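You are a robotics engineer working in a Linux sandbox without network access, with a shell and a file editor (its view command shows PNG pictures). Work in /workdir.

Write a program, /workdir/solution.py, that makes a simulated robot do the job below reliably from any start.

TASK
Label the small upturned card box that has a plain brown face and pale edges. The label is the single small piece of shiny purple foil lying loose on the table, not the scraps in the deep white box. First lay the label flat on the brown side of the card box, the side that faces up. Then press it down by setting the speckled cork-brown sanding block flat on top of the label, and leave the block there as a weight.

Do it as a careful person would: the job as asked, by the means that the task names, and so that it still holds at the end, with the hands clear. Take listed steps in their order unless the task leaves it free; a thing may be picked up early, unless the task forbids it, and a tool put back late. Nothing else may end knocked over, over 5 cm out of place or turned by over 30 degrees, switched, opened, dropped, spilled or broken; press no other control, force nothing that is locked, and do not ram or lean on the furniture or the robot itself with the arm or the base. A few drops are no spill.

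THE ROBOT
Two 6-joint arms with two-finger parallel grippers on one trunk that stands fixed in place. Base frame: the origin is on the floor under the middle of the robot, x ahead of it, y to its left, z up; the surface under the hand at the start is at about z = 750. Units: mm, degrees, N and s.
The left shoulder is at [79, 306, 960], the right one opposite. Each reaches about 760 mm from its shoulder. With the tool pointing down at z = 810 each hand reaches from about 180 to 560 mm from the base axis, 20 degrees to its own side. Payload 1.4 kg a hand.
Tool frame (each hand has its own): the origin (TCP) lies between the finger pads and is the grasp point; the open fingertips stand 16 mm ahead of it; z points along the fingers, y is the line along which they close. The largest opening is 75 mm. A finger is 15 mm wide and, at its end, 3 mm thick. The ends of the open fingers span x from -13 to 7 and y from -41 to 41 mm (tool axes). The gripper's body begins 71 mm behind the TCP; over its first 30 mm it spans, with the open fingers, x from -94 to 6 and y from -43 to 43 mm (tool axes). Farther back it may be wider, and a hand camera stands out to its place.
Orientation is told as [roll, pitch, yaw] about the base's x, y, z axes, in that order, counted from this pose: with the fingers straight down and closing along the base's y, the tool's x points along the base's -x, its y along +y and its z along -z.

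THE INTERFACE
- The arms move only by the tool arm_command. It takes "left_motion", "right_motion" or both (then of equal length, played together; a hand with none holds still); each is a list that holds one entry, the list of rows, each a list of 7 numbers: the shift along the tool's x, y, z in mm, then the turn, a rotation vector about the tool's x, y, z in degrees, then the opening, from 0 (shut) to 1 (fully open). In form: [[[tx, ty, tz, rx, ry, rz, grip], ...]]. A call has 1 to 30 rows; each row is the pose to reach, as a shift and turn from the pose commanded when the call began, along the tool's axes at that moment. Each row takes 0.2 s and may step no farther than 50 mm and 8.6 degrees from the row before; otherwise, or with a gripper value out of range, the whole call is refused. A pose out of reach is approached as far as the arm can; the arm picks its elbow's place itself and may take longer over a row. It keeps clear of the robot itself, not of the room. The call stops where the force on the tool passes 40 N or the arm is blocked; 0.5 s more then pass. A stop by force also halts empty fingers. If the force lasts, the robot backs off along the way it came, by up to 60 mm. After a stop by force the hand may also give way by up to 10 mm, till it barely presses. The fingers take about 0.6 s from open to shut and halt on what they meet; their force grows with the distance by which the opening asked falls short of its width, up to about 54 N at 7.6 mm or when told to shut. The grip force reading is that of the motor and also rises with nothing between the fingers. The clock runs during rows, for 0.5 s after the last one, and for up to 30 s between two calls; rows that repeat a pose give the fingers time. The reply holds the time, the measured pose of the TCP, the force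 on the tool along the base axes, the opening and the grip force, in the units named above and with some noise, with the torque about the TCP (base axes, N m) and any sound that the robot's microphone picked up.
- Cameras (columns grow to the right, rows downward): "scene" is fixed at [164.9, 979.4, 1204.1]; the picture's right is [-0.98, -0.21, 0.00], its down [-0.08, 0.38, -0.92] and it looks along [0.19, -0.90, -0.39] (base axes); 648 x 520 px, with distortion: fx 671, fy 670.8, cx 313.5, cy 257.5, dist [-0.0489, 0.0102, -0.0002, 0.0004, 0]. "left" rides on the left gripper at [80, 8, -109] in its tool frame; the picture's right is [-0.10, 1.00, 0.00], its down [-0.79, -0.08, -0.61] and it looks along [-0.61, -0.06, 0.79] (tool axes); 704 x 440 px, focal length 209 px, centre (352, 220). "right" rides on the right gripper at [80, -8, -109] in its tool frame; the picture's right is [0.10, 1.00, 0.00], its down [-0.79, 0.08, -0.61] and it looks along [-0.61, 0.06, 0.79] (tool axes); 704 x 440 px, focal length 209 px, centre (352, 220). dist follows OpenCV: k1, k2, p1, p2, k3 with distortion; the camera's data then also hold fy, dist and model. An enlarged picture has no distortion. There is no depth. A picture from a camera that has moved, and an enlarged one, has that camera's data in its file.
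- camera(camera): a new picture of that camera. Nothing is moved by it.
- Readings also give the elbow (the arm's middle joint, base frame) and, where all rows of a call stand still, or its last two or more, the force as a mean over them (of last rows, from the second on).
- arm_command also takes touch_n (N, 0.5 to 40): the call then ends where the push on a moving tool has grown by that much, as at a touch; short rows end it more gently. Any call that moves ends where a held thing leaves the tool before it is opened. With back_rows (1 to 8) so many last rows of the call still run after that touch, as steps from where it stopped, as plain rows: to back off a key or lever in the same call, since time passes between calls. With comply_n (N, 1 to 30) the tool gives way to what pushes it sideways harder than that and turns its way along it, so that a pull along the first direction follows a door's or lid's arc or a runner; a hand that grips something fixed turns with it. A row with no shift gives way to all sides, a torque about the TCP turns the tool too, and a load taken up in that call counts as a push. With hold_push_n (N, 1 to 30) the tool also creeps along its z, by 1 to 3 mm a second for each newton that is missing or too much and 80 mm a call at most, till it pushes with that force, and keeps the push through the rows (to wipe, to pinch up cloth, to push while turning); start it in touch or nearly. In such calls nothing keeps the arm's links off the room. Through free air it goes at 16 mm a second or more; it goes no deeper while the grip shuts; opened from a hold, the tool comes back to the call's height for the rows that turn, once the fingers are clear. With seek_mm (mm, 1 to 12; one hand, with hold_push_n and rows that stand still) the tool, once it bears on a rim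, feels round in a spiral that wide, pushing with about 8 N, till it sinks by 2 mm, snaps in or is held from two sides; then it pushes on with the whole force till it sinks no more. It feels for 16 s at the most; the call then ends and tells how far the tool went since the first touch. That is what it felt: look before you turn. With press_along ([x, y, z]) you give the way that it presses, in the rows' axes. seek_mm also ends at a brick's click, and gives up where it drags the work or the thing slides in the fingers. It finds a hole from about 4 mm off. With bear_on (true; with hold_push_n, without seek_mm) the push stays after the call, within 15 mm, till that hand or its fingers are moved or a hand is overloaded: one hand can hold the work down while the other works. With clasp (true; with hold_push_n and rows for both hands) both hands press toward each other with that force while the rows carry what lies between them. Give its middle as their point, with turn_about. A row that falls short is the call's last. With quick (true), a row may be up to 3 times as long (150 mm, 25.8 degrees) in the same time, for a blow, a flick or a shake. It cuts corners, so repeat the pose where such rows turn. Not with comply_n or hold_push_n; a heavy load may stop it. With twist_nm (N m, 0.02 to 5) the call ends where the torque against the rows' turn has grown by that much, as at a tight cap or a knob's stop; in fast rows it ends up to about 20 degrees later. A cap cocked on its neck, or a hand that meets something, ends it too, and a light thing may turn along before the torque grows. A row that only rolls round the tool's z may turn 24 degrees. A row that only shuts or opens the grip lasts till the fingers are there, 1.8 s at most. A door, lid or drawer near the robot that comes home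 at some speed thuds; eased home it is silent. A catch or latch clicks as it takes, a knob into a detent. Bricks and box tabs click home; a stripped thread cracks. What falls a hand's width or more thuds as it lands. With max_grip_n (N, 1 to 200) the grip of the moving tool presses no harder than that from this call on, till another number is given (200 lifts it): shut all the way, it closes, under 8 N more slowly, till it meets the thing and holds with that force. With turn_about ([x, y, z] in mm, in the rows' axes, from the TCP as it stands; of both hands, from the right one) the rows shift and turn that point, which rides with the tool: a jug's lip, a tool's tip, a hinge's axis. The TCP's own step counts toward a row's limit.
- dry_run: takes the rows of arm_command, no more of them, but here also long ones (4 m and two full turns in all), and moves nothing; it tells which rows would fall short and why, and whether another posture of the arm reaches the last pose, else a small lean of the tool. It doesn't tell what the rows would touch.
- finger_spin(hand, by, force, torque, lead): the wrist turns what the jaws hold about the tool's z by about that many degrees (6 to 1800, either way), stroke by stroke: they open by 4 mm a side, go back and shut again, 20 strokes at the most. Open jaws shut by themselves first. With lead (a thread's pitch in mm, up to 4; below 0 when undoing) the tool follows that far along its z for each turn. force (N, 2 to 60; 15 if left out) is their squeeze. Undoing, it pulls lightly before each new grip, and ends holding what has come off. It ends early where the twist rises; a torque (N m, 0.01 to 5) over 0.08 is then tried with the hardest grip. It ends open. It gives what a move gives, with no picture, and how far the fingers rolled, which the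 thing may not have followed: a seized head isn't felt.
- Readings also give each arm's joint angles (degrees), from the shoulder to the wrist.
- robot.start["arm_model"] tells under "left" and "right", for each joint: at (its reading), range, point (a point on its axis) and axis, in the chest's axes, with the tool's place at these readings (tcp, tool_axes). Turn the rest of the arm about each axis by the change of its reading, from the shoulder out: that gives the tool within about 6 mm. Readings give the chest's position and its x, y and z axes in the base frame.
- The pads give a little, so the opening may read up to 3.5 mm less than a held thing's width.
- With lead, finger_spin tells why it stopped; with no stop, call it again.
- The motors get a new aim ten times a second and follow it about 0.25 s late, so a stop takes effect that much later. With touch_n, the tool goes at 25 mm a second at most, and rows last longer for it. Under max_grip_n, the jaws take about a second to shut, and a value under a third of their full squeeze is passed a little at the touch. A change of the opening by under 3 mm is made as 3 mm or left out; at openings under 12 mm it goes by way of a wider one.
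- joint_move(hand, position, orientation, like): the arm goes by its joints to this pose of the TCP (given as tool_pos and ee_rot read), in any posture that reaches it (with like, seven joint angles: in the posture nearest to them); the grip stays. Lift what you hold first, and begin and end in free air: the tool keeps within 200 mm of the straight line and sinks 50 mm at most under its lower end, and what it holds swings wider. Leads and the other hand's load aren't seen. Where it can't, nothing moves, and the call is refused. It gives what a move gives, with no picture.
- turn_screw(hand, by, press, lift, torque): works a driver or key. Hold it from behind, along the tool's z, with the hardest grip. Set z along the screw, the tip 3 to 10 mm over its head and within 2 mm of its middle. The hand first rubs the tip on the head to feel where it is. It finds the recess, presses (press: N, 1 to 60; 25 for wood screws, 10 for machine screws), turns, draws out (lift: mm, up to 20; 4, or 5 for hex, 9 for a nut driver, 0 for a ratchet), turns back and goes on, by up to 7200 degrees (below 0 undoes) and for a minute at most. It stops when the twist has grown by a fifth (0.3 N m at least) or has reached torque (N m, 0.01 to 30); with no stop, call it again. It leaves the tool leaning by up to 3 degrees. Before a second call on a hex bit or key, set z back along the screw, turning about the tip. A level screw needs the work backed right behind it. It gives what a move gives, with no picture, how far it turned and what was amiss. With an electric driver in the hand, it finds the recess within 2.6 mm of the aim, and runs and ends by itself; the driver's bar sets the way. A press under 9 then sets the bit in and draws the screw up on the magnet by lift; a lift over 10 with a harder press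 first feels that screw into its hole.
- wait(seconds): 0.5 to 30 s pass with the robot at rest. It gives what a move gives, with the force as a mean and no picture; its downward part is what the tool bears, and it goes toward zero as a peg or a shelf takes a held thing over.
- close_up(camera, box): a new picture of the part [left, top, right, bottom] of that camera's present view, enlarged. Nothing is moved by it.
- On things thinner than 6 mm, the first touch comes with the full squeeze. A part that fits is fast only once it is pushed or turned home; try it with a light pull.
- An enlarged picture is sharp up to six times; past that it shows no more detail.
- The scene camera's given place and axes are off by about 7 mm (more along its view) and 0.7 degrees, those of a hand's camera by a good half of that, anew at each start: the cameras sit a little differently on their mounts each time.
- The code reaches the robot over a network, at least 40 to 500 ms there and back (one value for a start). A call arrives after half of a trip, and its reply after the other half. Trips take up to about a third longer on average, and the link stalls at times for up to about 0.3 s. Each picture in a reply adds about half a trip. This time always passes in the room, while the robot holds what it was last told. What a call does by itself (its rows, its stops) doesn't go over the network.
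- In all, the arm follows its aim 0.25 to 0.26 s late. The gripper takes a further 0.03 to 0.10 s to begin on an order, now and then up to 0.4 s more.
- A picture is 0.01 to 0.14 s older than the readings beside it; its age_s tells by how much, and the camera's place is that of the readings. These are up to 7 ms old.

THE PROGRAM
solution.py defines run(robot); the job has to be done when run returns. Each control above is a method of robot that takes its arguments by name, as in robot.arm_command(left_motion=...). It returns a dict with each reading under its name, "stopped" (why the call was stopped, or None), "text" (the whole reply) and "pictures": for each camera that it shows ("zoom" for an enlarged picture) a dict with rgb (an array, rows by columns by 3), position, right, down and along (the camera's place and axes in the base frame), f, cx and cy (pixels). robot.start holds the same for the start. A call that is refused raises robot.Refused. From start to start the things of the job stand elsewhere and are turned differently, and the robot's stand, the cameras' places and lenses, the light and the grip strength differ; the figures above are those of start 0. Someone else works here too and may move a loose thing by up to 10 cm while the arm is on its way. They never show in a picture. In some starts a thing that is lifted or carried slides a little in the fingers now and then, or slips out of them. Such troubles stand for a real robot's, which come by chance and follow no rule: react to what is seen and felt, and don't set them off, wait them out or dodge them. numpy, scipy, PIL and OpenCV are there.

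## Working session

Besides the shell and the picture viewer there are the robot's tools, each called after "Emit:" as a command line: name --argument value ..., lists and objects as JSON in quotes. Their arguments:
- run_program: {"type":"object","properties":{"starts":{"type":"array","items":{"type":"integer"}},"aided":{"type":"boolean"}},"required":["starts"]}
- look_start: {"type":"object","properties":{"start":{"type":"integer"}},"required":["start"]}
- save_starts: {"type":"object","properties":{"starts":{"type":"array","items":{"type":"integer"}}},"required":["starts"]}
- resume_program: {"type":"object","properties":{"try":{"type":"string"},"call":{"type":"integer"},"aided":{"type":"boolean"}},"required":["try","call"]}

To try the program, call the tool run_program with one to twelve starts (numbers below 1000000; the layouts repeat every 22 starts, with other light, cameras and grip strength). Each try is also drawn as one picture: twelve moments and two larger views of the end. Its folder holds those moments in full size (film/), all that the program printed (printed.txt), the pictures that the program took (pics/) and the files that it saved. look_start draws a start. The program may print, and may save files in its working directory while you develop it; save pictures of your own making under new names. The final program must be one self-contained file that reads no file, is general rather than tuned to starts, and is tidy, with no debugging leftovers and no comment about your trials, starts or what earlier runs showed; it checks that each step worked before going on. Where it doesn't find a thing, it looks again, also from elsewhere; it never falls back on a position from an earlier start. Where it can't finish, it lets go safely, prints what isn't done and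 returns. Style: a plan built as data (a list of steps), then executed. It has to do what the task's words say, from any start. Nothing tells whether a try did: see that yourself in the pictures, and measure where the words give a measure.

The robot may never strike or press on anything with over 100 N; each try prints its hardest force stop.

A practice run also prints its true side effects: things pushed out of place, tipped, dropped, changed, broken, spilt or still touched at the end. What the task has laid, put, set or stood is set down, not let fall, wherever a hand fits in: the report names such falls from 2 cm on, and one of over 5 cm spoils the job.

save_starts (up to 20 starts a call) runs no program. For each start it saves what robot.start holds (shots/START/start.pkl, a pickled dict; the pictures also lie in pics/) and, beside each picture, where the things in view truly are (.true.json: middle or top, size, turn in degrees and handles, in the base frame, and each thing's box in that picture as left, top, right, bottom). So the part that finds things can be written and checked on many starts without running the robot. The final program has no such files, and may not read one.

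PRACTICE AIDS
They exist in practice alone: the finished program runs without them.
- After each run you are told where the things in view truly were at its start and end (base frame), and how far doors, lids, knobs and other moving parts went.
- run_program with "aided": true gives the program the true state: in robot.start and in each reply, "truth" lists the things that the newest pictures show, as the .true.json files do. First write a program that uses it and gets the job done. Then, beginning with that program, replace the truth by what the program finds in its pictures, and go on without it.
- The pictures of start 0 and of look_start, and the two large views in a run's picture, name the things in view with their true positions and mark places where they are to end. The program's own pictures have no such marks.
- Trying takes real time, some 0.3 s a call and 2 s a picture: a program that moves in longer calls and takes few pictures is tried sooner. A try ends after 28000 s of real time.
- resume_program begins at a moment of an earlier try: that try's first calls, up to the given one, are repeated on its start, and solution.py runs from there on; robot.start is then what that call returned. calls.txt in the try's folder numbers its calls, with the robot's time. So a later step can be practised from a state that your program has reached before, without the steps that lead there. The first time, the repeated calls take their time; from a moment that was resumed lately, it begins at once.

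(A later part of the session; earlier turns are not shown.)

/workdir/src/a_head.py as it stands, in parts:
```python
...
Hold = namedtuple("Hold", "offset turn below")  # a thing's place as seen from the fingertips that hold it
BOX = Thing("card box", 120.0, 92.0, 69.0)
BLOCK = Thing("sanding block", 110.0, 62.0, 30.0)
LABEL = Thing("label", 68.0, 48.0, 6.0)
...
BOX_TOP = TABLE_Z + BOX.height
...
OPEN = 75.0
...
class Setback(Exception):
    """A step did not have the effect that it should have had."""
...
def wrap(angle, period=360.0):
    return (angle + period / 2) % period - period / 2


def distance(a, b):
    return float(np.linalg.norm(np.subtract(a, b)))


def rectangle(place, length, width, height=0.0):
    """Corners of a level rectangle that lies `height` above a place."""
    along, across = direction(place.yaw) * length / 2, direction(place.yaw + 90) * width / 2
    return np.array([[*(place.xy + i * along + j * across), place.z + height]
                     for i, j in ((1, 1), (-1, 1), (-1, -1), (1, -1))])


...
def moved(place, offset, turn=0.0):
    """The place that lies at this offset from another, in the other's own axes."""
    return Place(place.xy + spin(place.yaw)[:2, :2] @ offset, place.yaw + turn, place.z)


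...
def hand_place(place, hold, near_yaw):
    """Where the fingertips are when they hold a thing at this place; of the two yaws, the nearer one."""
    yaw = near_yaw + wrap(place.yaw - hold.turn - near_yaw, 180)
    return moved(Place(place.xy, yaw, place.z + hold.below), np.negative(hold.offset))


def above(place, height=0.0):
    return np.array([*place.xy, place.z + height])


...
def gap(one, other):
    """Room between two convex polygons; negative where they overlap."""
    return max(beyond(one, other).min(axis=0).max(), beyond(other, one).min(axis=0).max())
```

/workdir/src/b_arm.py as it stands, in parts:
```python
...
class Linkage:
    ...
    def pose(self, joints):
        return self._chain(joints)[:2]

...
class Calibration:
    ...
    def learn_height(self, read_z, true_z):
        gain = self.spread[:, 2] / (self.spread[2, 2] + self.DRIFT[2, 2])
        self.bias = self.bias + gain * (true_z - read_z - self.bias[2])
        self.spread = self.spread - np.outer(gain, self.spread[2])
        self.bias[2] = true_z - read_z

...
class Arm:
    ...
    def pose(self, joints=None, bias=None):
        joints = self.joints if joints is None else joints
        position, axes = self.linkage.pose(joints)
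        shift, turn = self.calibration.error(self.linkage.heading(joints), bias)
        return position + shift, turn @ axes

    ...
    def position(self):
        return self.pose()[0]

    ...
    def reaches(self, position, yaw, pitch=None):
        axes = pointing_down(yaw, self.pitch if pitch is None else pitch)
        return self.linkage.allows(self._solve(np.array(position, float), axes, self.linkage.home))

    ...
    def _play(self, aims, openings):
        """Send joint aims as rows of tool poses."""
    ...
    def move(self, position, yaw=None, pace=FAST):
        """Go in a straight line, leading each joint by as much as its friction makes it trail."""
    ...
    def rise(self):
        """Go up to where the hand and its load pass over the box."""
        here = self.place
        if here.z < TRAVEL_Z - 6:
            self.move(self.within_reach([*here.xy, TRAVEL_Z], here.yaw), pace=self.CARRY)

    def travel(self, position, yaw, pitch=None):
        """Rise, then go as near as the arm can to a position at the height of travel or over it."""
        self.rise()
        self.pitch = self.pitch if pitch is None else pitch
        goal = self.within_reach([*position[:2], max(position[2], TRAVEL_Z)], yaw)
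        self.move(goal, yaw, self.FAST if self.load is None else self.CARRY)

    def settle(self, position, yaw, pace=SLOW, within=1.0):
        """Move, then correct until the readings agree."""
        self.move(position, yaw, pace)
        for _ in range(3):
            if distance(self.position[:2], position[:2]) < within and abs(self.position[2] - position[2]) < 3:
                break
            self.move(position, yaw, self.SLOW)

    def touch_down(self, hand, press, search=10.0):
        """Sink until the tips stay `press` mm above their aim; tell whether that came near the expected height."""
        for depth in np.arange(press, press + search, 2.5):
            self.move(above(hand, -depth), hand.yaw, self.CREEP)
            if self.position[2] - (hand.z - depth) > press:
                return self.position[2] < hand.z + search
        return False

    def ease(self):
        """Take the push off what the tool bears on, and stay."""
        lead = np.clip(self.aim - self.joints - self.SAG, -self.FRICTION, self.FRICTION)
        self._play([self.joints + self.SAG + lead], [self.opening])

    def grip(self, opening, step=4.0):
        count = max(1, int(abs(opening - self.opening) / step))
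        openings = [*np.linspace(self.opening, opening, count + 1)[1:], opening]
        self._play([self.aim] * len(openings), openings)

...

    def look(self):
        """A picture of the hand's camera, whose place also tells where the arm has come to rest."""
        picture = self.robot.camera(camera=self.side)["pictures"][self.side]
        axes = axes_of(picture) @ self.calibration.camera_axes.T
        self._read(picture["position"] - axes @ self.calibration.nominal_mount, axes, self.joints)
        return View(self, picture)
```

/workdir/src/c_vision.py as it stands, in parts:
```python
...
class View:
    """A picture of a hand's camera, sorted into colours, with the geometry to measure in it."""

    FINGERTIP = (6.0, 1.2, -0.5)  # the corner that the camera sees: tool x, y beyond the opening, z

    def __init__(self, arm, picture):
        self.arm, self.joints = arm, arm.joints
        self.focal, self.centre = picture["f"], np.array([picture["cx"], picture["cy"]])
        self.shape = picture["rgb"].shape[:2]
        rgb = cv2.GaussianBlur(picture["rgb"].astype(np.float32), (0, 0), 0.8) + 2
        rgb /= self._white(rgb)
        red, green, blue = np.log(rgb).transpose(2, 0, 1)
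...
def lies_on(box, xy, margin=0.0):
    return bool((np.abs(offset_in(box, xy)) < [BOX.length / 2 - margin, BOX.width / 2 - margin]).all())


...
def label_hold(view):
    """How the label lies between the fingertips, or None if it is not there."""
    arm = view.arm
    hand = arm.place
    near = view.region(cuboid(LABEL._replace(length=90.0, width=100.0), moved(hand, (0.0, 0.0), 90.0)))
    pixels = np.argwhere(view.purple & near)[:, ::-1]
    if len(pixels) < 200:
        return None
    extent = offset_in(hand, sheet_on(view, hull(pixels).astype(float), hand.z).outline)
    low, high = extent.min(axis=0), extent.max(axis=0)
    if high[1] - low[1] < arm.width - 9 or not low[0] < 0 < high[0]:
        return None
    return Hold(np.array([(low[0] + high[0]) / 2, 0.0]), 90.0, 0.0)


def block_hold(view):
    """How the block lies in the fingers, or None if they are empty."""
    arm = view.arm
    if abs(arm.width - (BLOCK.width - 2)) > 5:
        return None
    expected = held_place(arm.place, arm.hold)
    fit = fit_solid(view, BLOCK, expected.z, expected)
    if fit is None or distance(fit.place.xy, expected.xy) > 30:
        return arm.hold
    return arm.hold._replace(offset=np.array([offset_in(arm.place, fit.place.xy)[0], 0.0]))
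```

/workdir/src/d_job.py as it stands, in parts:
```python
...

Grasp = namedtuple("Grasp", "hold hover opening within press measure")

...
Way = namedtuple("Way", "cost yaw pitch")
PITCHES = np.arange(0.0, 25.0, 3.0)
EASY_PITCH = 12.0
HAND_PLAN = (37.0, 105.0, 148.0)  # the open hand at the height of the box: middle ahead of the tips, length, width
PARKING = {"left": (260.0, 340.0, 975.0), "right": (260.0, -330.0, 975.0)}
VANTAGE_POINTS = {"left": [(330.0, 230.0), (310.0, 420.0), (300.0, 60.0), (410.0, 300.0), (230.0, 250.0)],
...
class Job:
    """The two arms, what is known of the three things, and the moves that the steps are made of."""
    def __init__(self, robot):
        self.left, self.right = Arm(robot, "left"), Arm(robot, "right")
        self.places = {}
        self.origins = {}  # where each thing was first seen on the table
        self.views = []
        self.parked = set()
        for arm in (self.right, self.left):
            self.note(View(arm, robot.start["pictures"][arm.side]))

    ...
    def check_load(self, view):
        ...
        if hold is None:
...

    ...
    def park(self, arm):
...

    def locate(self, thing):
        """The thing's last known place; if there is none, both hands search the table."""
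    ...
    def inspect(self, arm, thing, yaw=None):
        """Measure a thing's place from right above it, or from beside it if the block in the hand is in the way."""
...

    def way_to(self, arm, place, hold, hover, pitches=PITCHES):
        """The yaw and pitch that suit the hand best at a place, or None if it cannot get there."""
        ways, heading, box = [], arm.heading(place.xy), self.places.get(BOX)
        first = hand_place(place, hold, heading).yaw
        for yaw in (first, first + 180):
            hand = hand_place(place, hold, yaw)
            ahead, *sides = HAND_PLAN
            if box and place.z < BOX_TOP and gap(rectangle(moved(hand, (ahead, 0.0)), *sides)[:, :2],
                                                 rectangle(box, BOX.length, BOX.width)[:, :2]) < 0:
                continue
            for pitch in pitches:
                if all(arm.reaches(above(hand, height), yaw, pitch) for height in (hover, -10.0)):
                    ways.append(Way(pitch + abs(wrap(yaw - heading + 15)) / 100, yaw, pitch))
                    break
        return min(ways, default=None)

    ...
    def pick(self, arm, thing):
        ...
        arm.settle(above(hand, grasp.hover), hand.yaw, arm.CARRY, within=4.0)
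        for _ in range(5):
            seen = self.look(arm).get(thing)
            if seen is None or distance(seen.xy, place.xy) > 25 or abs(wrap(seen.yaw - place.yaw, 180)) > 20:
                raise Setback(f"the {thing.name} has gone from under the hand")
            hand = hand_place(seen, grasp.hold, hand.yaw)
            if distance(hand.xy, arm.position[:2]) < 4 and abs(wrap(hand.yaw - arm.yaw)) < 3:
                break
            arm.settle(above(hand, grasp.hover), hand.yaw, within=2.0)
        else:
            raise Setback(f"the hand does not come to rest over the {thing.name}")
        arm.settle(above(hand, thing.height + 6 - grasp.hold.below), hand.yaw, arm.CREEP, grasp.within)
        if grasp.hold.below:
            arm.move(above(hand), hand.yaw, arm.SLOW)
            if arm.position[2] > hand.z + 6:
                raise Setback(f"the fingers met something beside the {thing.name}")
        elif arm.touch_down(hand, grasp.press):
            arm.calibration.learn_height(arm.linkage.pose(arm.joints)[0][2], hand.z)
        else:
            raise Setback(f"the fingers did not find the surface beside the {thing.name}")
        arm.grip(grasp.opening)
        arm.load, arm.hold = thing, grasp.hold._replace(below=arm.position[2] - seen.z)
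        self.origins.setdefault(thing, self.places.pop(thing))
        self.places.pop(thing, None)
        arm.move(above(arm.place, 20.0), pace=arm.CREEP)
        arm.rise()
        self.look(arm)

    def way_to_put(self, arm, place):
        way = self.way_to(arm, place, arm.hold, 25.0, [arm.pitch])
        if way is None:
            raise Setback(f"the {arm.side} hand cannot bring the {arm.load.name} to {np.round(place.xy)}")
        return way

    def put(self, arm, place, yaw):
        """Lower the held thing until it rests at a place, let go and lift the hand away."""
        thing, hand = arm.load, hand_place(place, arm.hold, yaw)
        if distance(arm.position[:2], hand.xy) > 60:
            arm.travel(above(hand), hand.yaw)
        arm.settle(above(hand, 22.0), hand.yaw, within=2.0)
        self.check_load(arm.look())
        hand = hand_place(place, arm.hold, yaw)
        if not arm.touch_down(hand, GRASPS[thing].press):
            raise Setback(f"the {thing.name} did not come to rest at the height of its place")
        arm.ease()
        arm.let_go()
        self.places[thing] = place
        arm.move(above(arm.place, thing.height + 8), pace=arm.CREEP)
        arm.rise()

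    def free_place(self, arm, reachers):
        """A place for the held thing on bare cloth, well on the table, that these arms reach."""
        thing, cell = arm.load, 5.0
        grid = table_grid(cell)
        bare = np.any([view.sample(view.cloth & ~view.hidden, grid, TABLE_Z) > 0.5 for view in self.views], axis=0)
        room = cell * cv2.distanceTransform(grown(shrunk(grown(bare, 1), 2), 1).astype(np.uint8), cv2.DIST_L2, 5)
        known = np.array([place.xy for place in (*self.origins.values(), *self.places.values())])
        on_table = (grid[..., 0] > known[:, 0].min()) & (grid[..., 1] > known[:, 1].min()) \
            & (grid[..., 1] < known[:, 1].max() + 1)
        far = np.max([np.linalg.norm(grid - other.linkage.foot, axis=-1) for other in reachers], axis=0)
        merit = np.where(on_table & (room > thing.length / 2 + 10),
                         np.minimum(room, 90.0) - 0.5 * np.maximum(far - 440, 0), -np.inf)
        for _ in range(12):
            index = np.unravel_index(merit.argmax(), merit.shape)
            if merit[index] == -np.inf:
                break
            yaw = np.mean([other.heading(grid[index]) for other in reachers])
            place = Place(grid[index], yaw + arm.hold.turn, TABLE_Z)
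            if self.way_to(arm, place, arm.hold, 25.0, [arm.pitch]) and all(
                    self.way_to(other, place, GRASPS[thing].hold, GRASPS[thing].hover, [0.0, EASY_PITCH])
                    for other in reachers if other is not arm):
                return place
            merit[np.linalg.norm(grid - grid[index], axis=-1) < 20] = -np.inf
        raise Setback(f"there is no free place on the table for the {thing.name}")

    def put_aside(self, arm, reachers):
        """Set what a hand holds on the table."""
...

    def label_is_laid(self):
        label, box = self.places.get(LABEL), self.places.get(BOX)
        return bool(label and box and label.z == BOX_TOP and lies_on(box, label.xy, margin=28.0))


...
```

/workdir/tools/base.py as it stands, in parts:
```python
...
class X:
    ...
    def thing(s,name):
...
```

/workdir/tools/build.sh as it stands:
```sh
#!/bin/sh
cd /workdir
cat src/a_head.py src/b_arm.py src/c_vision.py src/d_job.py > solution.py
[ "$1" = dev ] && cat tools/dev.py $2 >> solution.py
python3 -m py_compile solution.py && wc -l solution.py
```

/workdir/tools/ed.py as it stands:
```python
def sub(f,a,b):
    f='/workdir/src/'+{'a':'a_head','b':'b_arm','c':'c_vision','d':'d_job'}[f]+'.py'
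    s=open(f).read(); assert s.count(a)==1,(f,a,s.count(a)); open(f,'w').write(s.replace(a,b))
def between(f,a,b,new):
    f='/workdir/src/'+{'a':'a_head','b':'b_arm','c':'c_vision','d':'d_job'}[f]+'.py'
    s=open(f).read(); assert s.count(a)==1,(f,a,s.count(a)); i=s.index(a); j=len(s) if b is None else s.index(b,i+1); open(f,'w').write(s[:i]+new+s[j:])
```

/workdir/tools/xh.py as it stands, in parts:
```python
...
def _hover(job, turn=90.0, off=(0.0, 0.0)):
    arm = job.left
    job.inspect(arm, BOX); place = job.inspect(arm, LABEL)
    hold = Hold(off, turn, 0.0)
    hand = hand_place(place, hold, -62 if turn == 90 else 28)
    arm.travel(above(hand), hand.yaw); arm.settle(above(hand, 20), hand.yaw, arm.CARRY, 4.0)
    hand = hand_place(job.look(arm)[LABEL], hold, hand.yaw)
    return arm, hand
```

```bash
cd /workdir && PYTHONPATH=tools python3 - <<'E'
from ed import *
sub('c','FINGERTIP = (6.0, 1.2, -0.5)','FINGERTIP = (6.5, 1.9, -0.5)')
between('c','    low, high = extent.min','def block_hold','''    low, high = extent.min(axis=0), extent.max(axis=0)
    if (low > -4).any() or (high < 4).any() or (high - low).max() < 0.6 * LABEL.length:
        return None
    return arm.hold._replace(offset=(low + high) / 2)


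''')
between('b','    def settle(','    def touch_down','''    def settle(self, position, yaw, pace=SLOW):
        """Move, then correct if the readings are well off."""
        self.move(position, yaw, pace)
        for _ in range(2):
            if distance(self.position, position) > 4:
                self.move(position, yaw, self.SLOW)

''')
between('b','    def grip(','    def look','''    def grip(self, opening):
        self._play([self.aim] * 2, [opening] * 2)

    def let_go(self, opening=OPEN):
        self.grip(opening)
        self.load, self.hold = None, None

''')
between('d','Grasp = namedtuple','Way = ','''Grasp = namedtuple("Grasp", "hold hover spread shut release press half_width measure")

GRASPS = {
    # The fingertips press on the foil and pinch up a low ridge; opening them on the box draws it flat again.
    LABEL: Grasp(Hold((0.0, 0.0), 90.0, -1.0), hover=22.0, spread=22.0, shut=0.0, release=34.0, press=5.0,
                 half_width=52.0, measure=label_hold),
    BLOCK: Grasp(Hold((4.0, 0.0), 0.0, 10.0), hover=34.0, spread=OPEN, shut=50.0, release=OPEN, press=7.0,
                 half_width=74.0, measure=block_hold),
}
''')
sub('d','''HAND_PLAN = (37.0, 105.0, 148.0)  # the open hand at the height of the box: middle ahead of the tips, length, width
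''','''HAND_MIDDLE, HAND_LENGTH = 37.0, 105.0  # the hand at the height of the box, ahead of tips that are on the table
''')
between('d','    def way_to(self','    def way_to_put','''    def way_to(self, arm, thing, place, hold, pitches=PITCHES):
        """The yaw and pitch that suit the hand best for a thing at a place, or None if it cannot get there."""
        grasp, heading, box, ways = GRASPS[thing], arm.heading(place.xy), self.places.get(BOX), []
        first = hand_place(place, hold, heading).yaw
        for yaw in (first, first + 180):
            hand = hand_place(place, hold, yaw)
            body = rectangle(moved(hand, (HAND_MIDDLE, 0.0)), HAND_LENGTH, 2 * grasp.half_width)
            if box and place.z < BOX_TOP and gap(body[:, :2], rectangle(box, BOX.length, BOX.width)[:, :2]) < 0:
                continue
            for pitch in pitches:
                if all(arm.reaches(above(hand, height), yaw, pitch) for height in (grasp.hover, -10.0)):
                    ways.append(Way(pitch + abs(wrap(yaw - heading + 15)) / 100, yaw, pitch))
                    break
        return min(ways, default=None)

    def way_to_pick(self, arm, thing):
        return self.way_to(arm, thing, self.places[thing], GRASPS[thing].hold)

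    def hover_over(self, arm, thing):
        """Bring the open hand to rest just over a thing, by sight; tell where the thing lies."""
        grasp, place = GRASPS[thing], self.inspect(arm, thing)
        way = self.way_to_pick(arm, thing)
        if way is None:
            raise Setback(f"the {arm.side} hand cannot get at the {thing.name}")
        hand = hand_place(place, grasp.hold, way.yaw)
        arm.travel(above(hand), hand.yaw, way.pitch)
        for _ in range(4):
            arm.settle(above(hand, grasp.hover), hand.yaw, arm.CARRY)
            seen = self.look(arm).get(thing)
            if seen is None or distance(seen.xy, place.xy) > 25 or abs(wrap(seen.yaw - place.yaw, 180)) > 20:
                raise Setback(f"the {thing.name} has gone from under the hand")
            hand = hand_place(seen, grasp.hold, hand.yaw)
            if distance(hand.xy, arm.position[:2]) < 4.5 and abs(wrap(hand.yaw - arm.yaw)) < 4:
                return seen
        raise Setback(f"the hand does not come to rest over the {thing.name}")

    def pick(self, arm, thing):
        """Take a thing from where it lies, lift it and see that it is held."""
        grasp, place = GRASPS[thing], self.hover_over(arm, thing)
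        hand = hand_place(place, grasp.hold, arm.yaw)
        if thing is LABEL:
            arm.grip(grasp.spread)
            if not arm.touch_down(hand, grasp.press):
                raise Setback("the fingertips did not come to bear on the label")
            arm.calibration.learn_height(arm.linkage.pose(arm.joints)[0][2], hand.z)
        else:
            arm.move(above(hand), hand.yaw, arm.CREEP)
            if arm.position[2] > hand.z + 6:
                raise Setback(f"the fingers met something beside the {thing.name}")
        arm.grip(grasp.shut)
        arm.load, arm.hold = thing, grasp.hold._replace(below=arm.position[2] - place.z)
        self.origins.setdefault(thing, self.places.pop(thing))
        arm.move(above(arm.place, 20.0), pace=arm.CREEP)
        arm.rise()
        self.look(arm)

''')
sub('d','self.way_to(arm, place, arm.hold, 25.0, [arm.pitch])\n        if way','self.way_to(arm, arm.load, place, arm.hold, [arm.pitch])\n        if way')
sub('d','hand.yaw, within=2.0)','hand.yaw)')
sub('d','''        arm.ease()
        arm.let_go()
        self.places[thing] = place
        arm.move(above(arm.place, thing.height + 8), pace=arm.CREEP)
        arm.rise()
''','''        if thing is BLOCK:
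            arm.ease()
        arm.let_go(GRASPS[thing].release)
        self.places[thing] = place
        arm.move(above(arm.place, thing.height + 8), pace=arm.CREEP)
        arm.rise()
        arm.grip(OPEN)
''')
between('d','            if self.way_to(arm, place, arm.hold, 25.0','                return place','''            if self.way_to(arm, thing, place, arm.hold, [arm.pitch]) and all(
                    self.way_to(other, thing, place, GRASPS[thing].hold, [0.0, EASY_PITCH])
                    for other in reachers if other is not arm):
''')
between('d','    def label_is_laid',None,'''    def recover(self):
        """After a setback: lift the hands and see what they still hold."""
        for arm in (self.left, self.right):
            try:
                arm.rise()
                if arm.load is not None:
                    self.check_load(arm.look())
                elif arm.opening < OPEN:
                    arm.grip(OPEN)
            except (Setback, arm.robot.Refused) as trouble:
                print(f"recovering: {trouble}")

    # what has been achieved

    def is_at_hand(self, thing):
        """Whether both hands are free and the left one is well placed to take the thing."""
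        if thing not in self.places or self.left.load or self.right.load:
            return False
        left, right = (self.way_to_pick(arm, thing) for arm in (self.left, self.right))
        return bool(left) and left.pitch <= max(EASY_PITCH, right.pitch if right else np.inf)

    def label_is_laid(self):
        label, box = self.places.get(LABEL), self.places.get(BOX)
        return bool(label and box and label.z == BOX_TOP and lies_on(box, label.xy, margin=28.0))

    def block_is_set(self):
        block = self.places.get(BLOCK)
        return bool(self.label_is_laid() and block and block.z >= BOX_TOP)


# ---------------------------------------------------------------- the steps

def find_box(job):
    job.inspect(job.left, BOX)


def bring_near(job, thing):
    """If a thing lies too far off for the left hand, the right one sets it down between the two."""
    job.put_aside(job.left, [job.left])
    if job.right.load is None:
        job.locate(thing)
        if job.is_at_hand(thing):
            return
        job.pick(job.right, thing)
    job.put_aside(job.right, [job.left, job.right])
    job.inspect(job.right, thing)


def pick_up(job, thing):
    job.pick(job.left, thing)


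def lay_label(job):
    arm = job.left
    yaw = job.way_to_put(arm, job.locate(BOX)._replace(z=BOX_TOP)).yaw
    box = job.inspect(arm, BOX, yaw)
    job.put(arm, box._replace(z=BOX_TOP), yaw)
    job.inspect(arm, LABEL, yaw)


def weigh_down(job):
    arm = job.left
    yaw = job.way_to_put(arm, job.places[LABEL]).yaw
    job.inspect(arm, BOX, yaw)
    if not job.label_is_laid():
        raise Setback("the label no longer lies on the box")
    job.put(arm, job.places[LABEL], yaw)
    arm.look()


def clear_hands(job):
    job.park(job.left)
    job.park(job.right)


Step = namedtuple("Step", "name action arguments achieved")

PLAN = [
    Step("find the card box", find_box, (), lambda job: BOX in job.places),
    Step("bring the label within reach", bring_near, (LABEL,), lambda job: job.is_at_hand(LABEL)),
    Step("pick up the label", pick_up, (LABEL,), lambda job: job.left.load is LABEL),
    Step("lay the label on the box", lay_label, (), Job.label_is_laid),
    Step("bring the block within reach", bring_near, (BLOCK,),
         lambda job: job.label_is_laid() and job.is_at_hand(BLOCK)),
    Step("pick up the block", pick_up, (BLOCK,), lambda job: job.label_is_laid() and job.left.load is BLOCK),
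    Step("set the block on the label", weigh_down, (), Job.block_is_set),
    Step("take the hands clear", clear_hands, (), lambda job: job.block_is_set() and len(job.parked) == 2),
]
MOST_SETBACKS = 5


def run(robot):
    job, index, setbacks = Job(robot), 0, 0
    while index < len(PLAN):
        step = PLAN[index]
        try:
            step.action(job, *step.arguments)
            if not step.achieved(job):
                raise Setback("the check afterwards failed")
            index += 1
        except (Setback, robot.Refused) as trouble:
            print(f"{step.name}: {trouble}")
            job.recover()
            index = max((i + 1 for i, step in enumerate(PLAN) if step.achieved(job)), default=0)
            setbacks += 1
            if setbacks > MOST_SETBACKS:
                print("Not done:", "; ".join(step.name for step in PLAN[index:]))
                return
    print("Done: the label lies on the box, under the sanding block.")
''')
sub('d','''        self.origins.setdefault(thing, self.places.pop(thing))
''','''        self.origins.append(self.places.pop(thing))
''')
sub('d','self.origins = {}  # where each thing was first seen on the table','self.origins = []  # places from which things were taken')
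sub('d','(*self.origins.values(), *self.places.values())','(*self.origins, *self.places.values())')
E
tools/build.sh dev
```

```text
1085 solution.py
```

Emit:
run_program --starts '[0,3]' --aided true

```text
start 0: the program ran to its end; ended at 95 s after 51 calls; force stops 0; side effects: none; picture: runs/011_start0/film.png
truly, at the start (base frame, mm): offcut of foil middle [325.0, 205.0, 754.0], its own corners [[283.0, 211.0, 761.0], [306.0, 169.0, 754.0], [367.0, 200.0, 756.0], [342.0, 241.0, 760.0]], 100% lying open; upturned card box middle [425.0, 447.0, 784.0], turned -60.0 degrees; sanding block middle [284.0, 40.0, 765.0], turned -77.0 degrees; free end of the tape middle [283.0, -178.0, 828.0], slid to 0.0 (shut 0.0, open 45.0); tape roll middle [367.0, -176.0, 808.0], turned to 0.0 degrees (shut 0.0, open 360.0); red tape dispenser middle [355.0, -176.0, 798.0], turned -89.0 degrees; wooden box middle [319.0, 630.0, 846.0], turned 159.0 degrees; swivel lid middle [498.0, 343.0, 780.0], turned to 128.7 degrees (shut 0.0, open 135.0); swivel lid middle [323.0, 646.0, 851.0], turned to -0.0 degrees (shut 0.0, open 135.0); wooden pot middle [440.0, 188.0, 758.0], turned -50.0 degrees; wooden pot middle [498.0, 278.0, 761.0], turned -80.0 degrees; wooden box middle [500.0, 255.0, 763.0], turned -86.0 degrees; swivel lid middle [256.0, 662.0, 810.0], turned to -0.0 degrees (shut 0.0, open 135.0); small patterned box middle [332.0, -247.0, 758.0], turned -92.0 degrees; swivel lid middle [447.0, 656.0, 866.0], turned to -0.0 degrees (shut 0.0, open 135.0); wooden pot middle [552.0, -77.0, 780.0], turned -95.0 degrees
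truly, at the end (base frame, mm): upturned card box middle [425.0, 447.0, 784.0], turned -60.0 degrees; sanding block middle [424.0, 452.0, 834.0], turned 19.0 degrees; free end of the tape middle [283.0, -178.0, 828.0], slid to 0.0 (shut 0.0, open 45.0); red gift box lid middle [336.0, -366.0, 783.0], turned -93.0 degrees; small patterned box middle [332.0, -247.0, 758.0], turned -92.0 degrees; tape roll middle [367.0, -176.0, 808.0], turned to 0.0 degrees (shut 0.0, open 360.0); offcut of foil middle [511.0, -316.0, 933.0], its own corners [[472.0, -277.0, 920.0], [499.0, -371.0, 932.0], [552.0, -355.0, 946.0], [526.0, -263.0, 927.0]], 100% lying open; ball of spoilt foil middle [499.0, -256.0, 910.0], turned 98.0 degrees; red tape dispenser middle [355.0, -176.0, 798.0], turned -89.0 degrees; offcut of foil middle [553.0, -385.0, 932.0], its own corners [[503.0, -369.0, 933.0], [519.0, -421.0, 938.0], [603.0, -399.0, 938.0], [587.0, -348.0, 932.0]], 100% lying open; ball of spoilt foil middle [548.0, -243.0, 910.0], turned 51.0 degrees; swivel lid middle [498.0, 343.0, 780.0], turned to 128.7 degrees (shut 0.0, open 135.0); wooden box middle [319.0, 630.0, 846.0], turned 159.0 degrees; wooden pot middle [440.0, 188.0, 758.0], turned -50.0 degrees; lattice lid middle [365.0, -568.0, 784.0], turned to -0.0 degrees (shut 0.0, open 100.0); ball of spoilt foil middle [576.0, -393.0, 911.0], turned 114.0 degrees
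truly, parts that move: free end of the tape slides from 0 (shut) to 45 (open) mm: 0 at the start, 0 to 0 on the way, 0 at the end; tape roll turns from 0 (shut) to 360 (open) degrees: 0 at the start, 0 to 0 on the way, 0 at the end; swivel lid turns from 0 (shut) to 135 (open) degrees: 128.7 at the start, 128.7 to 128.7 on the way, 128.7 at the end; swivel lid turns from 0 (shut) to 135 (open) degrees: -0 at the start, -0 to -0 on the way, -0 at the end; swivel lid turns from 0 (shut) to 135 (open) degrees: -0 at the start, -0 to -0 on the way, -0 at the end; swivel lid turns from 0 (shut) to 135 (open) degrees: -0 at the start, -0 to -0 on the way, -0 at the end; swivel lid turns from 0 (shut) to 135 (open) degrees: 128.7 at the start, 128.7 to 128.7 on the way, 128.7 at the end; swivel lid turns from 0 (shut) to 135 (open) degrees: 0 at the start, 0 to 0 on the way, 0 at the end
Done: the label lies on the box, under the sanding block.

start 3: the program ran to its end; ended at 157 s after 84 calls; force stops 0; side effects: none; picture: runs/011_start3/film.png
truly, at the start (base frame, mm): offcut of foil middle [425.0, 105.0, 754.0], its own corners [[383.0, 111.0, 761.0], [406.0, 69.0, 754.0], [467.0, 100.0, 756.0], [442.0, 141.0, 760.0]], 100% lying open; upturned card box middle [443.0, 364.0, 784.0], turned 34.0 degrees; sanding block middle [474.0, -93.0, 765.0], turned -74.0 degrees; wooden box middle [419.0, 530.0, 846.0], turned 159.0 degrees; swivel lid middle [423.0, 546.0, 851.0], turned to -0.0 degrees (shut 0.0, open 135.0); swivel lid middle [356.0, 562.0, 810.0], turned to -0.0 degrees (shut 0.0, open 135.0); wooden box middle [460.0, 577.0, 823.0], turned -70.0 degrees; wooden box middle [357.0, 578.0, 809.0], turned 169.0 degrees; swivel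 lid middle [547.0, 556.0, 866.0], turned to -0.0 degrees (shut 0.0, open 135.0); swivel lid middle [598.0, 243.0, 780.0], turned to 128.7 degrees (shut 0.0, open 135.0); wooden box middle [547.0, 556.0, 849.0], turned -157.0 degrees; swivel lid middle [358.0, 596.0, 809.0], turned to 0.0 degrees (shut 0.0, open 135.0); swivel lid middle [544.0, 553.0, 785.0], turned to 0.0 degrees (shut 0.0, open 135.0); swivel lid middle [390.0, 621.0, 827.0], turned to -0.0 degrees (shut 0.0, open 135.0); wooden box middle [359.0, 612.0, 809.0], turned 173.0 degrees; wooden box middle [406.0, 623.0, 827.0], turned -82.0 degrees
truly, at the end (base frame, mm): upturned card box middle [443.0, 363.0, 784.0], turned 34.0 degrees; sanding block middle [448.0, 358.0, 834.0], turned -56.0 degrees; free end of the tape middle [383.0, -278.0, 828.0], slid to 0.0 (shut 0.0, open 45.0); tape roll middle [467.0, -276.0, 808.0], turned to 0.0 degrees (shut 0.0, open 360.0); small patterned box middle [432.0, -347.0, 758.0], turned -92.0 degrees; wooden box middle [419.0, 530.0, 846.0], turned 159.0 degrees; red tape dispenser middle [455.0, -276.0, 798.0], turned -89.0 degrees; red gift box lid middle [436.0, -466.0, 783.0], turned -93.0 degrees; swivel lid middle [423.0, 546.0, 851.0], turned to -0.0 degrees (shut 0.0, open 135.0); swivel lid middle [356.0, 562.0, 810.0], turned to -0.0 degrees (shut 0.0, open 135.0); wooden box middle [357.0, 578.0, 809.0], turned 169.0 degrees; swivel lid middle [358.0, 596.0, 809.0], turned to 0.0 degrees (shut 0.0, open 135.0); wooden box middle [359.0, 612.0, 809.0], turned 173.0 degrees; swivel lid middle [390.0, 621.0, 827.0], turned to -0.0 degrees (shut 0.0, open 135.0); wooden box middle [460.0, 577.0, 823.0], turned -70.0 degrees; wooden box middle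 [406.0, 623.0, 827.0], turned -82.0 degrees
truly, parts that move: swivel lid turns from 0 (shut) to 135 (open) degrees: -0 at the start, -0 to -0 on the way, -0 at the end; swivel lid turns from 0 (shut) to 135 (open) degrees: -0 at the start, -0 to -0 on the way, -0 at the end; swivel lid turns from 0 (shut) to 135 (open) degrees: -0 at the start, -0 to -0 on the way, -0 at the end; swivel lid turns from 0 (shut) to 135 (open) degrees: 128.7 at the start, 128.7 to 128.7 on the way, 128.7 at the end; swivel lid turns from 0 (shut) to 135 (open) degrees: 0 at the start, 0 to 0 on the way, 0 at the end; swivel lid turns from 0 (shut) to 135 (open) degrees: 0 at the start, 0 to 0 on the way, 0 at the end; swivel lid turns from 0 (shut) to 135 (open) degrees: -0 at the start, -0 to -0 on the way, -0 at the end; free end of the tape slides from 0 (shut) to 45 (open) mm: 0 at the start, 0 to 0 on the way, 0 at the end
pick up the block: the left hand cannot get at the sanding block
Done: the label lies on the box, under the sanding block.
```

```bash
cd /workdir && sed -n '8,80p' runs/011_start0/dev.txt | cut -c1-190
```

```text
  4   8.8 ===== bring the label within reach
  4   8.8 ===== pick up the label
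  5  12.8 l move [ 348.4  196.6  864. ] y-20 p0 v36 err [-0.9  0.2 -0.2] dy-0.1 F [ 1.8  0.1  0.1] w74.9 
  6  12.8 l LOOK  card[ 3.7 -0.2 -0.2] sand[ 0.1 -2.5  0.2] labe[-0.6  0.4 -1.7] | b [-1.8 -1.5  1.8] sd [ 0.3  0.4  1.4] tw-0.5 m [ 0.1  3.6 -7.5] 3 
  7  16.3 l move [ 324.4  205.4  864. ] y-64 p0 v36 err [-0.4  0.9 -0.2] dy0.2 F [ 2.7 -0.4 -0.6] w74.9 
  8  18.6 l move [ 324.4  205.4  771. ] y-64 p0 v22 err [-1.8 -0.3 -1.1] dy-0.2 F [-0.1 -0.2  1.7] w74.9 
  9  18.6 l LOOK  labe[ 0.6  1.5 -0.4] | b [-1.8 -1.5  1.8] sd [ 0.3  0.4  1.4] tw-0.5 m [ 0.1  3.6 -7.5] 4 
 10  20.7 l grip 22.0 w 22.0 f 0.0 [ 322.3  205.3  769.4] foil[325.0, 205.0, 754.0] z[761, 754, 756, 760] open1.0 sand[284.0, 40.0, 765.0] y-77.0 ft[750.0, 780.0]
 11  23.1 l move [ 325.6  206.5  744. ] y-63 p0 v5 err [-3.1  0.1  8.5] dy-0.2 F [-3.6 -0.3 10.2] w22.0 
 11  23.1    learn_height [-1.8 -1.7 -1.7]
 12  24.8 l grip 0.0 w 1.1 f 54.1 [ 324.7  207.2  749.2] foil[328.0, 202.0, 757.0] z[771, 758, 765, 777] open0.55 sand[284.0, 40.0, 765.0] y-77.0 ft[750.0, 780.0]
 13  26.9 l move [ 324.7  207.2  769.2] y-63 p0 v5 err [-0.4  0.4  0.9] dy0.0 F [-0.7 -0.7 -1.8] w1.1 foil[327.0, 202.0, 776.0] z[790, 779, 784, 794] open0.56
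 14  29.1 l move [ 324.3  207.6  864. ] y-63 p0 v22 err [-0.2  0.9  0.7] dy0.0 F [-1.6  0.5 -3.2] w1.1 foil[327.0, 202.0, 871.0] z[885, 874, 879, 889] open0.56
 15  29.1 l LOOK  | b [-1.8 -1.7 -1.7] sd [ 0.3  0.4  0.9] tw-0.5 m [ 0.1  3.6 -7.5] 4 hold [ 4.7  2.4] -0.8
 15  29.1 ===== lay the label on the box
 16  34.2 l move [ 441.1  425.1  889. ] y-60 p0 v22 err [-0.2 -0.6 -0.1] dy-0.2 F [-5.  -1.5 -0.7] w1.1 foil[446.0, 419.0, 895.0] z[909, 899, 904, 913] open0.55
 17  34.2 l LOOK  card[ 0.2  2.6  0.1] | b [-1.9 -1.6 -0.4] sd [ 0.4  0.5  0.5] tw-0.5 m [ 0.1  3.6 -7.5] 4 hold [ 3.7  2.2] -0.8
 18  37.6 l move [ 421.5  451.7  840.2] y-60 p0 v10 err [-0.1  0.1 -0.3] dy-0.0 F [-1.3 -0.5  1. ] w1.1 foil[427.0, 446.0, 845.0] z[859, 849, 853, 863] open0.58
 20  40.4 l move [ 421.5  452.2  813.2] y-60 p0 v5 err [ 0.3  0.2  6.5] dy-0.4 F [ 1.4  0.1  5. ] w1.1 foil[427.0, 447.0, 826.0] z[840, 828, 834, 846] open0.56
 21  41.6 l grip 34.0 w 33.8 f 0.0 [ 422.1  453.5  819.9] foil[432.0, 452.0, 823.0] z[826, 828, 832, 834] open0.81 sand[284.0, 40.0, 765.0] y-77.0 ft[750.0, 780.0]
 22  43.5 l move [ 422.1  453.5  833.9] y-60 p0 v5 err [-0.7 -0.7 -0.6] dy0.0 F [ 0.3  0.2 -2.3] w34.2 
 23  45.0 l move [ 421.3  452.8  864. ] y-60 p0 v22 err [ 0.9 -0.8  0.5] dy0.0 F [-0.1 -0.7 -3.3] w34.2 
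 24  46.2 l grip 75.0 w 74.9 f 0.1 [ 422.   452.4  865.7] foil[429.0, 452.0, 824.0] z[831, 828, 831, 834] open0.83 sand[284.0, 40.0, 765.0] y-77.0 ft[750.0, 780.0]
 25  47.5 l move [ 437.7  427.9  895. ] y-61 p0 v36 err [-1.  -0.3 -1.1] dy-0.3 F [-4.  -0.5 -1.7] w74.9 
 26  47.5 l LOOK  card[ 1.3  0.  -0.2] labe[ 1.3 -0.5 -7.4]^ | b [-2.2 -1.6  0.2] sd [ 0.4  0.5  0.4] tw-0.5 m [ 0.1  3.6 -7.6] 5 
 26  47.5 ===== bring the block within reach
 26  47.5 ===== pick up the block
 27  52.9 l move [ 300.3   18.5  864. ] y-50 p0 v36 err [ 0.4  0.7  0.6] dy-0.2 F [-1.9  2.2  0.2] w74.9 
 28  52.9 l LOOK  sand[ 0.8 -0.7 -0.1] | b [-2.2 -1.6  0.8] sd [ 0.5  0.6  1. ] tw-0.4 m [ 0.1  3.6 -7.5] 6 
 29  55.7 l move [ 283.9   43.2  864. ] y-77 p0 v36 err [-0.3  1.   0.2] dy-0.3 F [ 2.9 -4.1  0.3] w74.9 
 30  57.5 l move [ 283.9   43.2  794. ] y-77 p0 v22 err [-0.3  0.3 -0.4] dy0.0 F [-0.1  0.   2.2] w74.9 
 31  57.5 l LOOK  sand[ 4.3 -1.2  0.2] | b [-2.2 -1.7  2.3] sd [ 0.6  0.6  1. ] tw-0.4 m [ 0.1  3.6 -7.5] 6 
 32  61.1 l move [ 287.4   42.7  760. ] y-77 p0 v5 err [-1.2  1.2 -0.1] dy0.1 F [-0.1  0.   2.4] w74.9 
 33  62.5 l grip 50.0 w 61.2 f 53.9 [ 285.7   44.2  759.2] foil[429.0, 452.0, 824.0] z[831, 828, 831, 834] open0.83 sand[285.0, 40.0, 765.0] y-77.0 ft[750.0, 780.0]
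 34  64.5 l move [ 285.7   44.2  779.2] y-77 p0 v5 err [-0.8  0.8 -1.4] dy0.0 F [ 0.  -0.5 -1.9] w61.2 sand[284.0, 41.0, 783.0] y-77.0 ft[768.0, 798.0]
 35  66.6 l move [ 284.9   45.1  864. ] y-77 p0 v22 err [-1.1  0.8 -1.3] dy0.0 F [ 1.   0.1 -2.8] w61.2 sand[283.0, 41.0, 868.0] y-76.0 ft[853.0, 883.0]
 36  66.6 l LOOK  | b [-2.2 -1.7  2.3] sd [ 0.6  0.6  1. ] tw-0.4 m [ 0.1  3.6 -7.5] 6 hold [ 4.  0.] 9.2
 36  66.6 ===== set the block on the label
 37  73.5 l move [ 488.4  352.9  889. ] y21 p0 v22 err [-1.4  0.4 -0.9] dy-0.1 F [-7.4 -1.4 -2.1] w61.2 sand[492.0, 354.0, 897.0] y20.0 ft[881.0, 913.0]
 38  73.5 l LOOK  card[-1.8 -1.   0.3] labe[-2.4 -0.3 -8.7]^ | b [-2.2 -1.8  1.9] sd [ 0.4  0.3  0.9] tw-0.4 m [ 0.1  3.6 -7.5] 6 hold [ 4.  0.] 9.2
 39  76.8 l move [ 422.8  450.4  864. ] y19 p0 v22 err [-0.8 -0.5 -2.1] dy-0.2 F [ 6.1  1.4 -0.2] w61.2 sand[427.0, 451.0, 870.0] y19.0 ft[854.0, 885.0]
 40  78.1 l move [ 422.8  450.4  850.2] y19 p0 v10 err [-0.9  1.4 -1.6] dy0.1 F [ 0.   0.3  1.7] w61.2 sand[427.0, 453.0, 857.0] y19.0 ft[841.0, 874.0]
 42  81.2 l move [ 422.8  450.4  821.2] y19 p0 v5 err [-1.5 -0.6  4.4] dy-0.2 F [ 0.4 -0.1  2.8] w61.2 sand[426.0, 452.0, 834.0] y19.0 ft[819.0, 850.0]
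 43  82.7 l move [ 422.8  450.4  818.7] y19 p0 v5 err [-1.6 -0.4  5.9] dy0.1 F [ 1.6  1.4  5.8] w61.2 sand[426.0, 453.0, 834.0] y19.0 ft[818.0, 849.0]
 44  84.2 l move [ 422.8  450.4  816.2] y19 p0 v5 err [-2.6  0.6  8.3] dy0.1 F [ 2.2  0.6  7.6] w61.2 sand[425.0, 453.0, 833.0] y19.0 ft[818.0, 849.0]
 46  86.3 l grip 75.0 w 74.9 f 0.0 [ 418.3  450.8  824.1] foil[433.0, 453.0, 819.0] z[819, 819, 819, 819] open0.97 sand[424.0, 452.0, 834.0] y19.0 ft[819.0, 849.0]
 47  89.6 l move [ 418.3  450.8  862.1] y19 p0 v5 err [-1.  -0.1 -0.4] dy0.0 F [-0.1 -0.2 -2. ] w74.9 
 48  90.7 l grip 75.0 w 74.9 f 0.1 [ 417.4  450.8  861.8] foil[433.0, 453.0, 819.0] z[819, 819, 819, 819] open0.96 sand[424.0, 452.0, 834.0] y19.0 ft[819.0, 849.0]
 49  90.7 ===== take the hands clear
 50  93.0 l move [ 371.  431.  975.] y19 p0 v36 err [-0.9  1.5  0.1] dy0.1 F [ 0.3  0.7 -1.4] w74.9 
 51  95.1 l move [ 260.  340.  975.] y0 p0 v36 err [-0.7 -0.5  1.2] dy0.2 F [ 2.6  0.7  2.2] w74.9 
 51  95.1 END foil[433.0, 453.0, 819.0] z[819, 819, 819, 819] open0.96 card[425.0, 447.0, 784.0] y-60.0 ft[750.0, 819.0] sand[424.0, 452.0, 834.0] y19.0 ft[819.0, 849.0]
```

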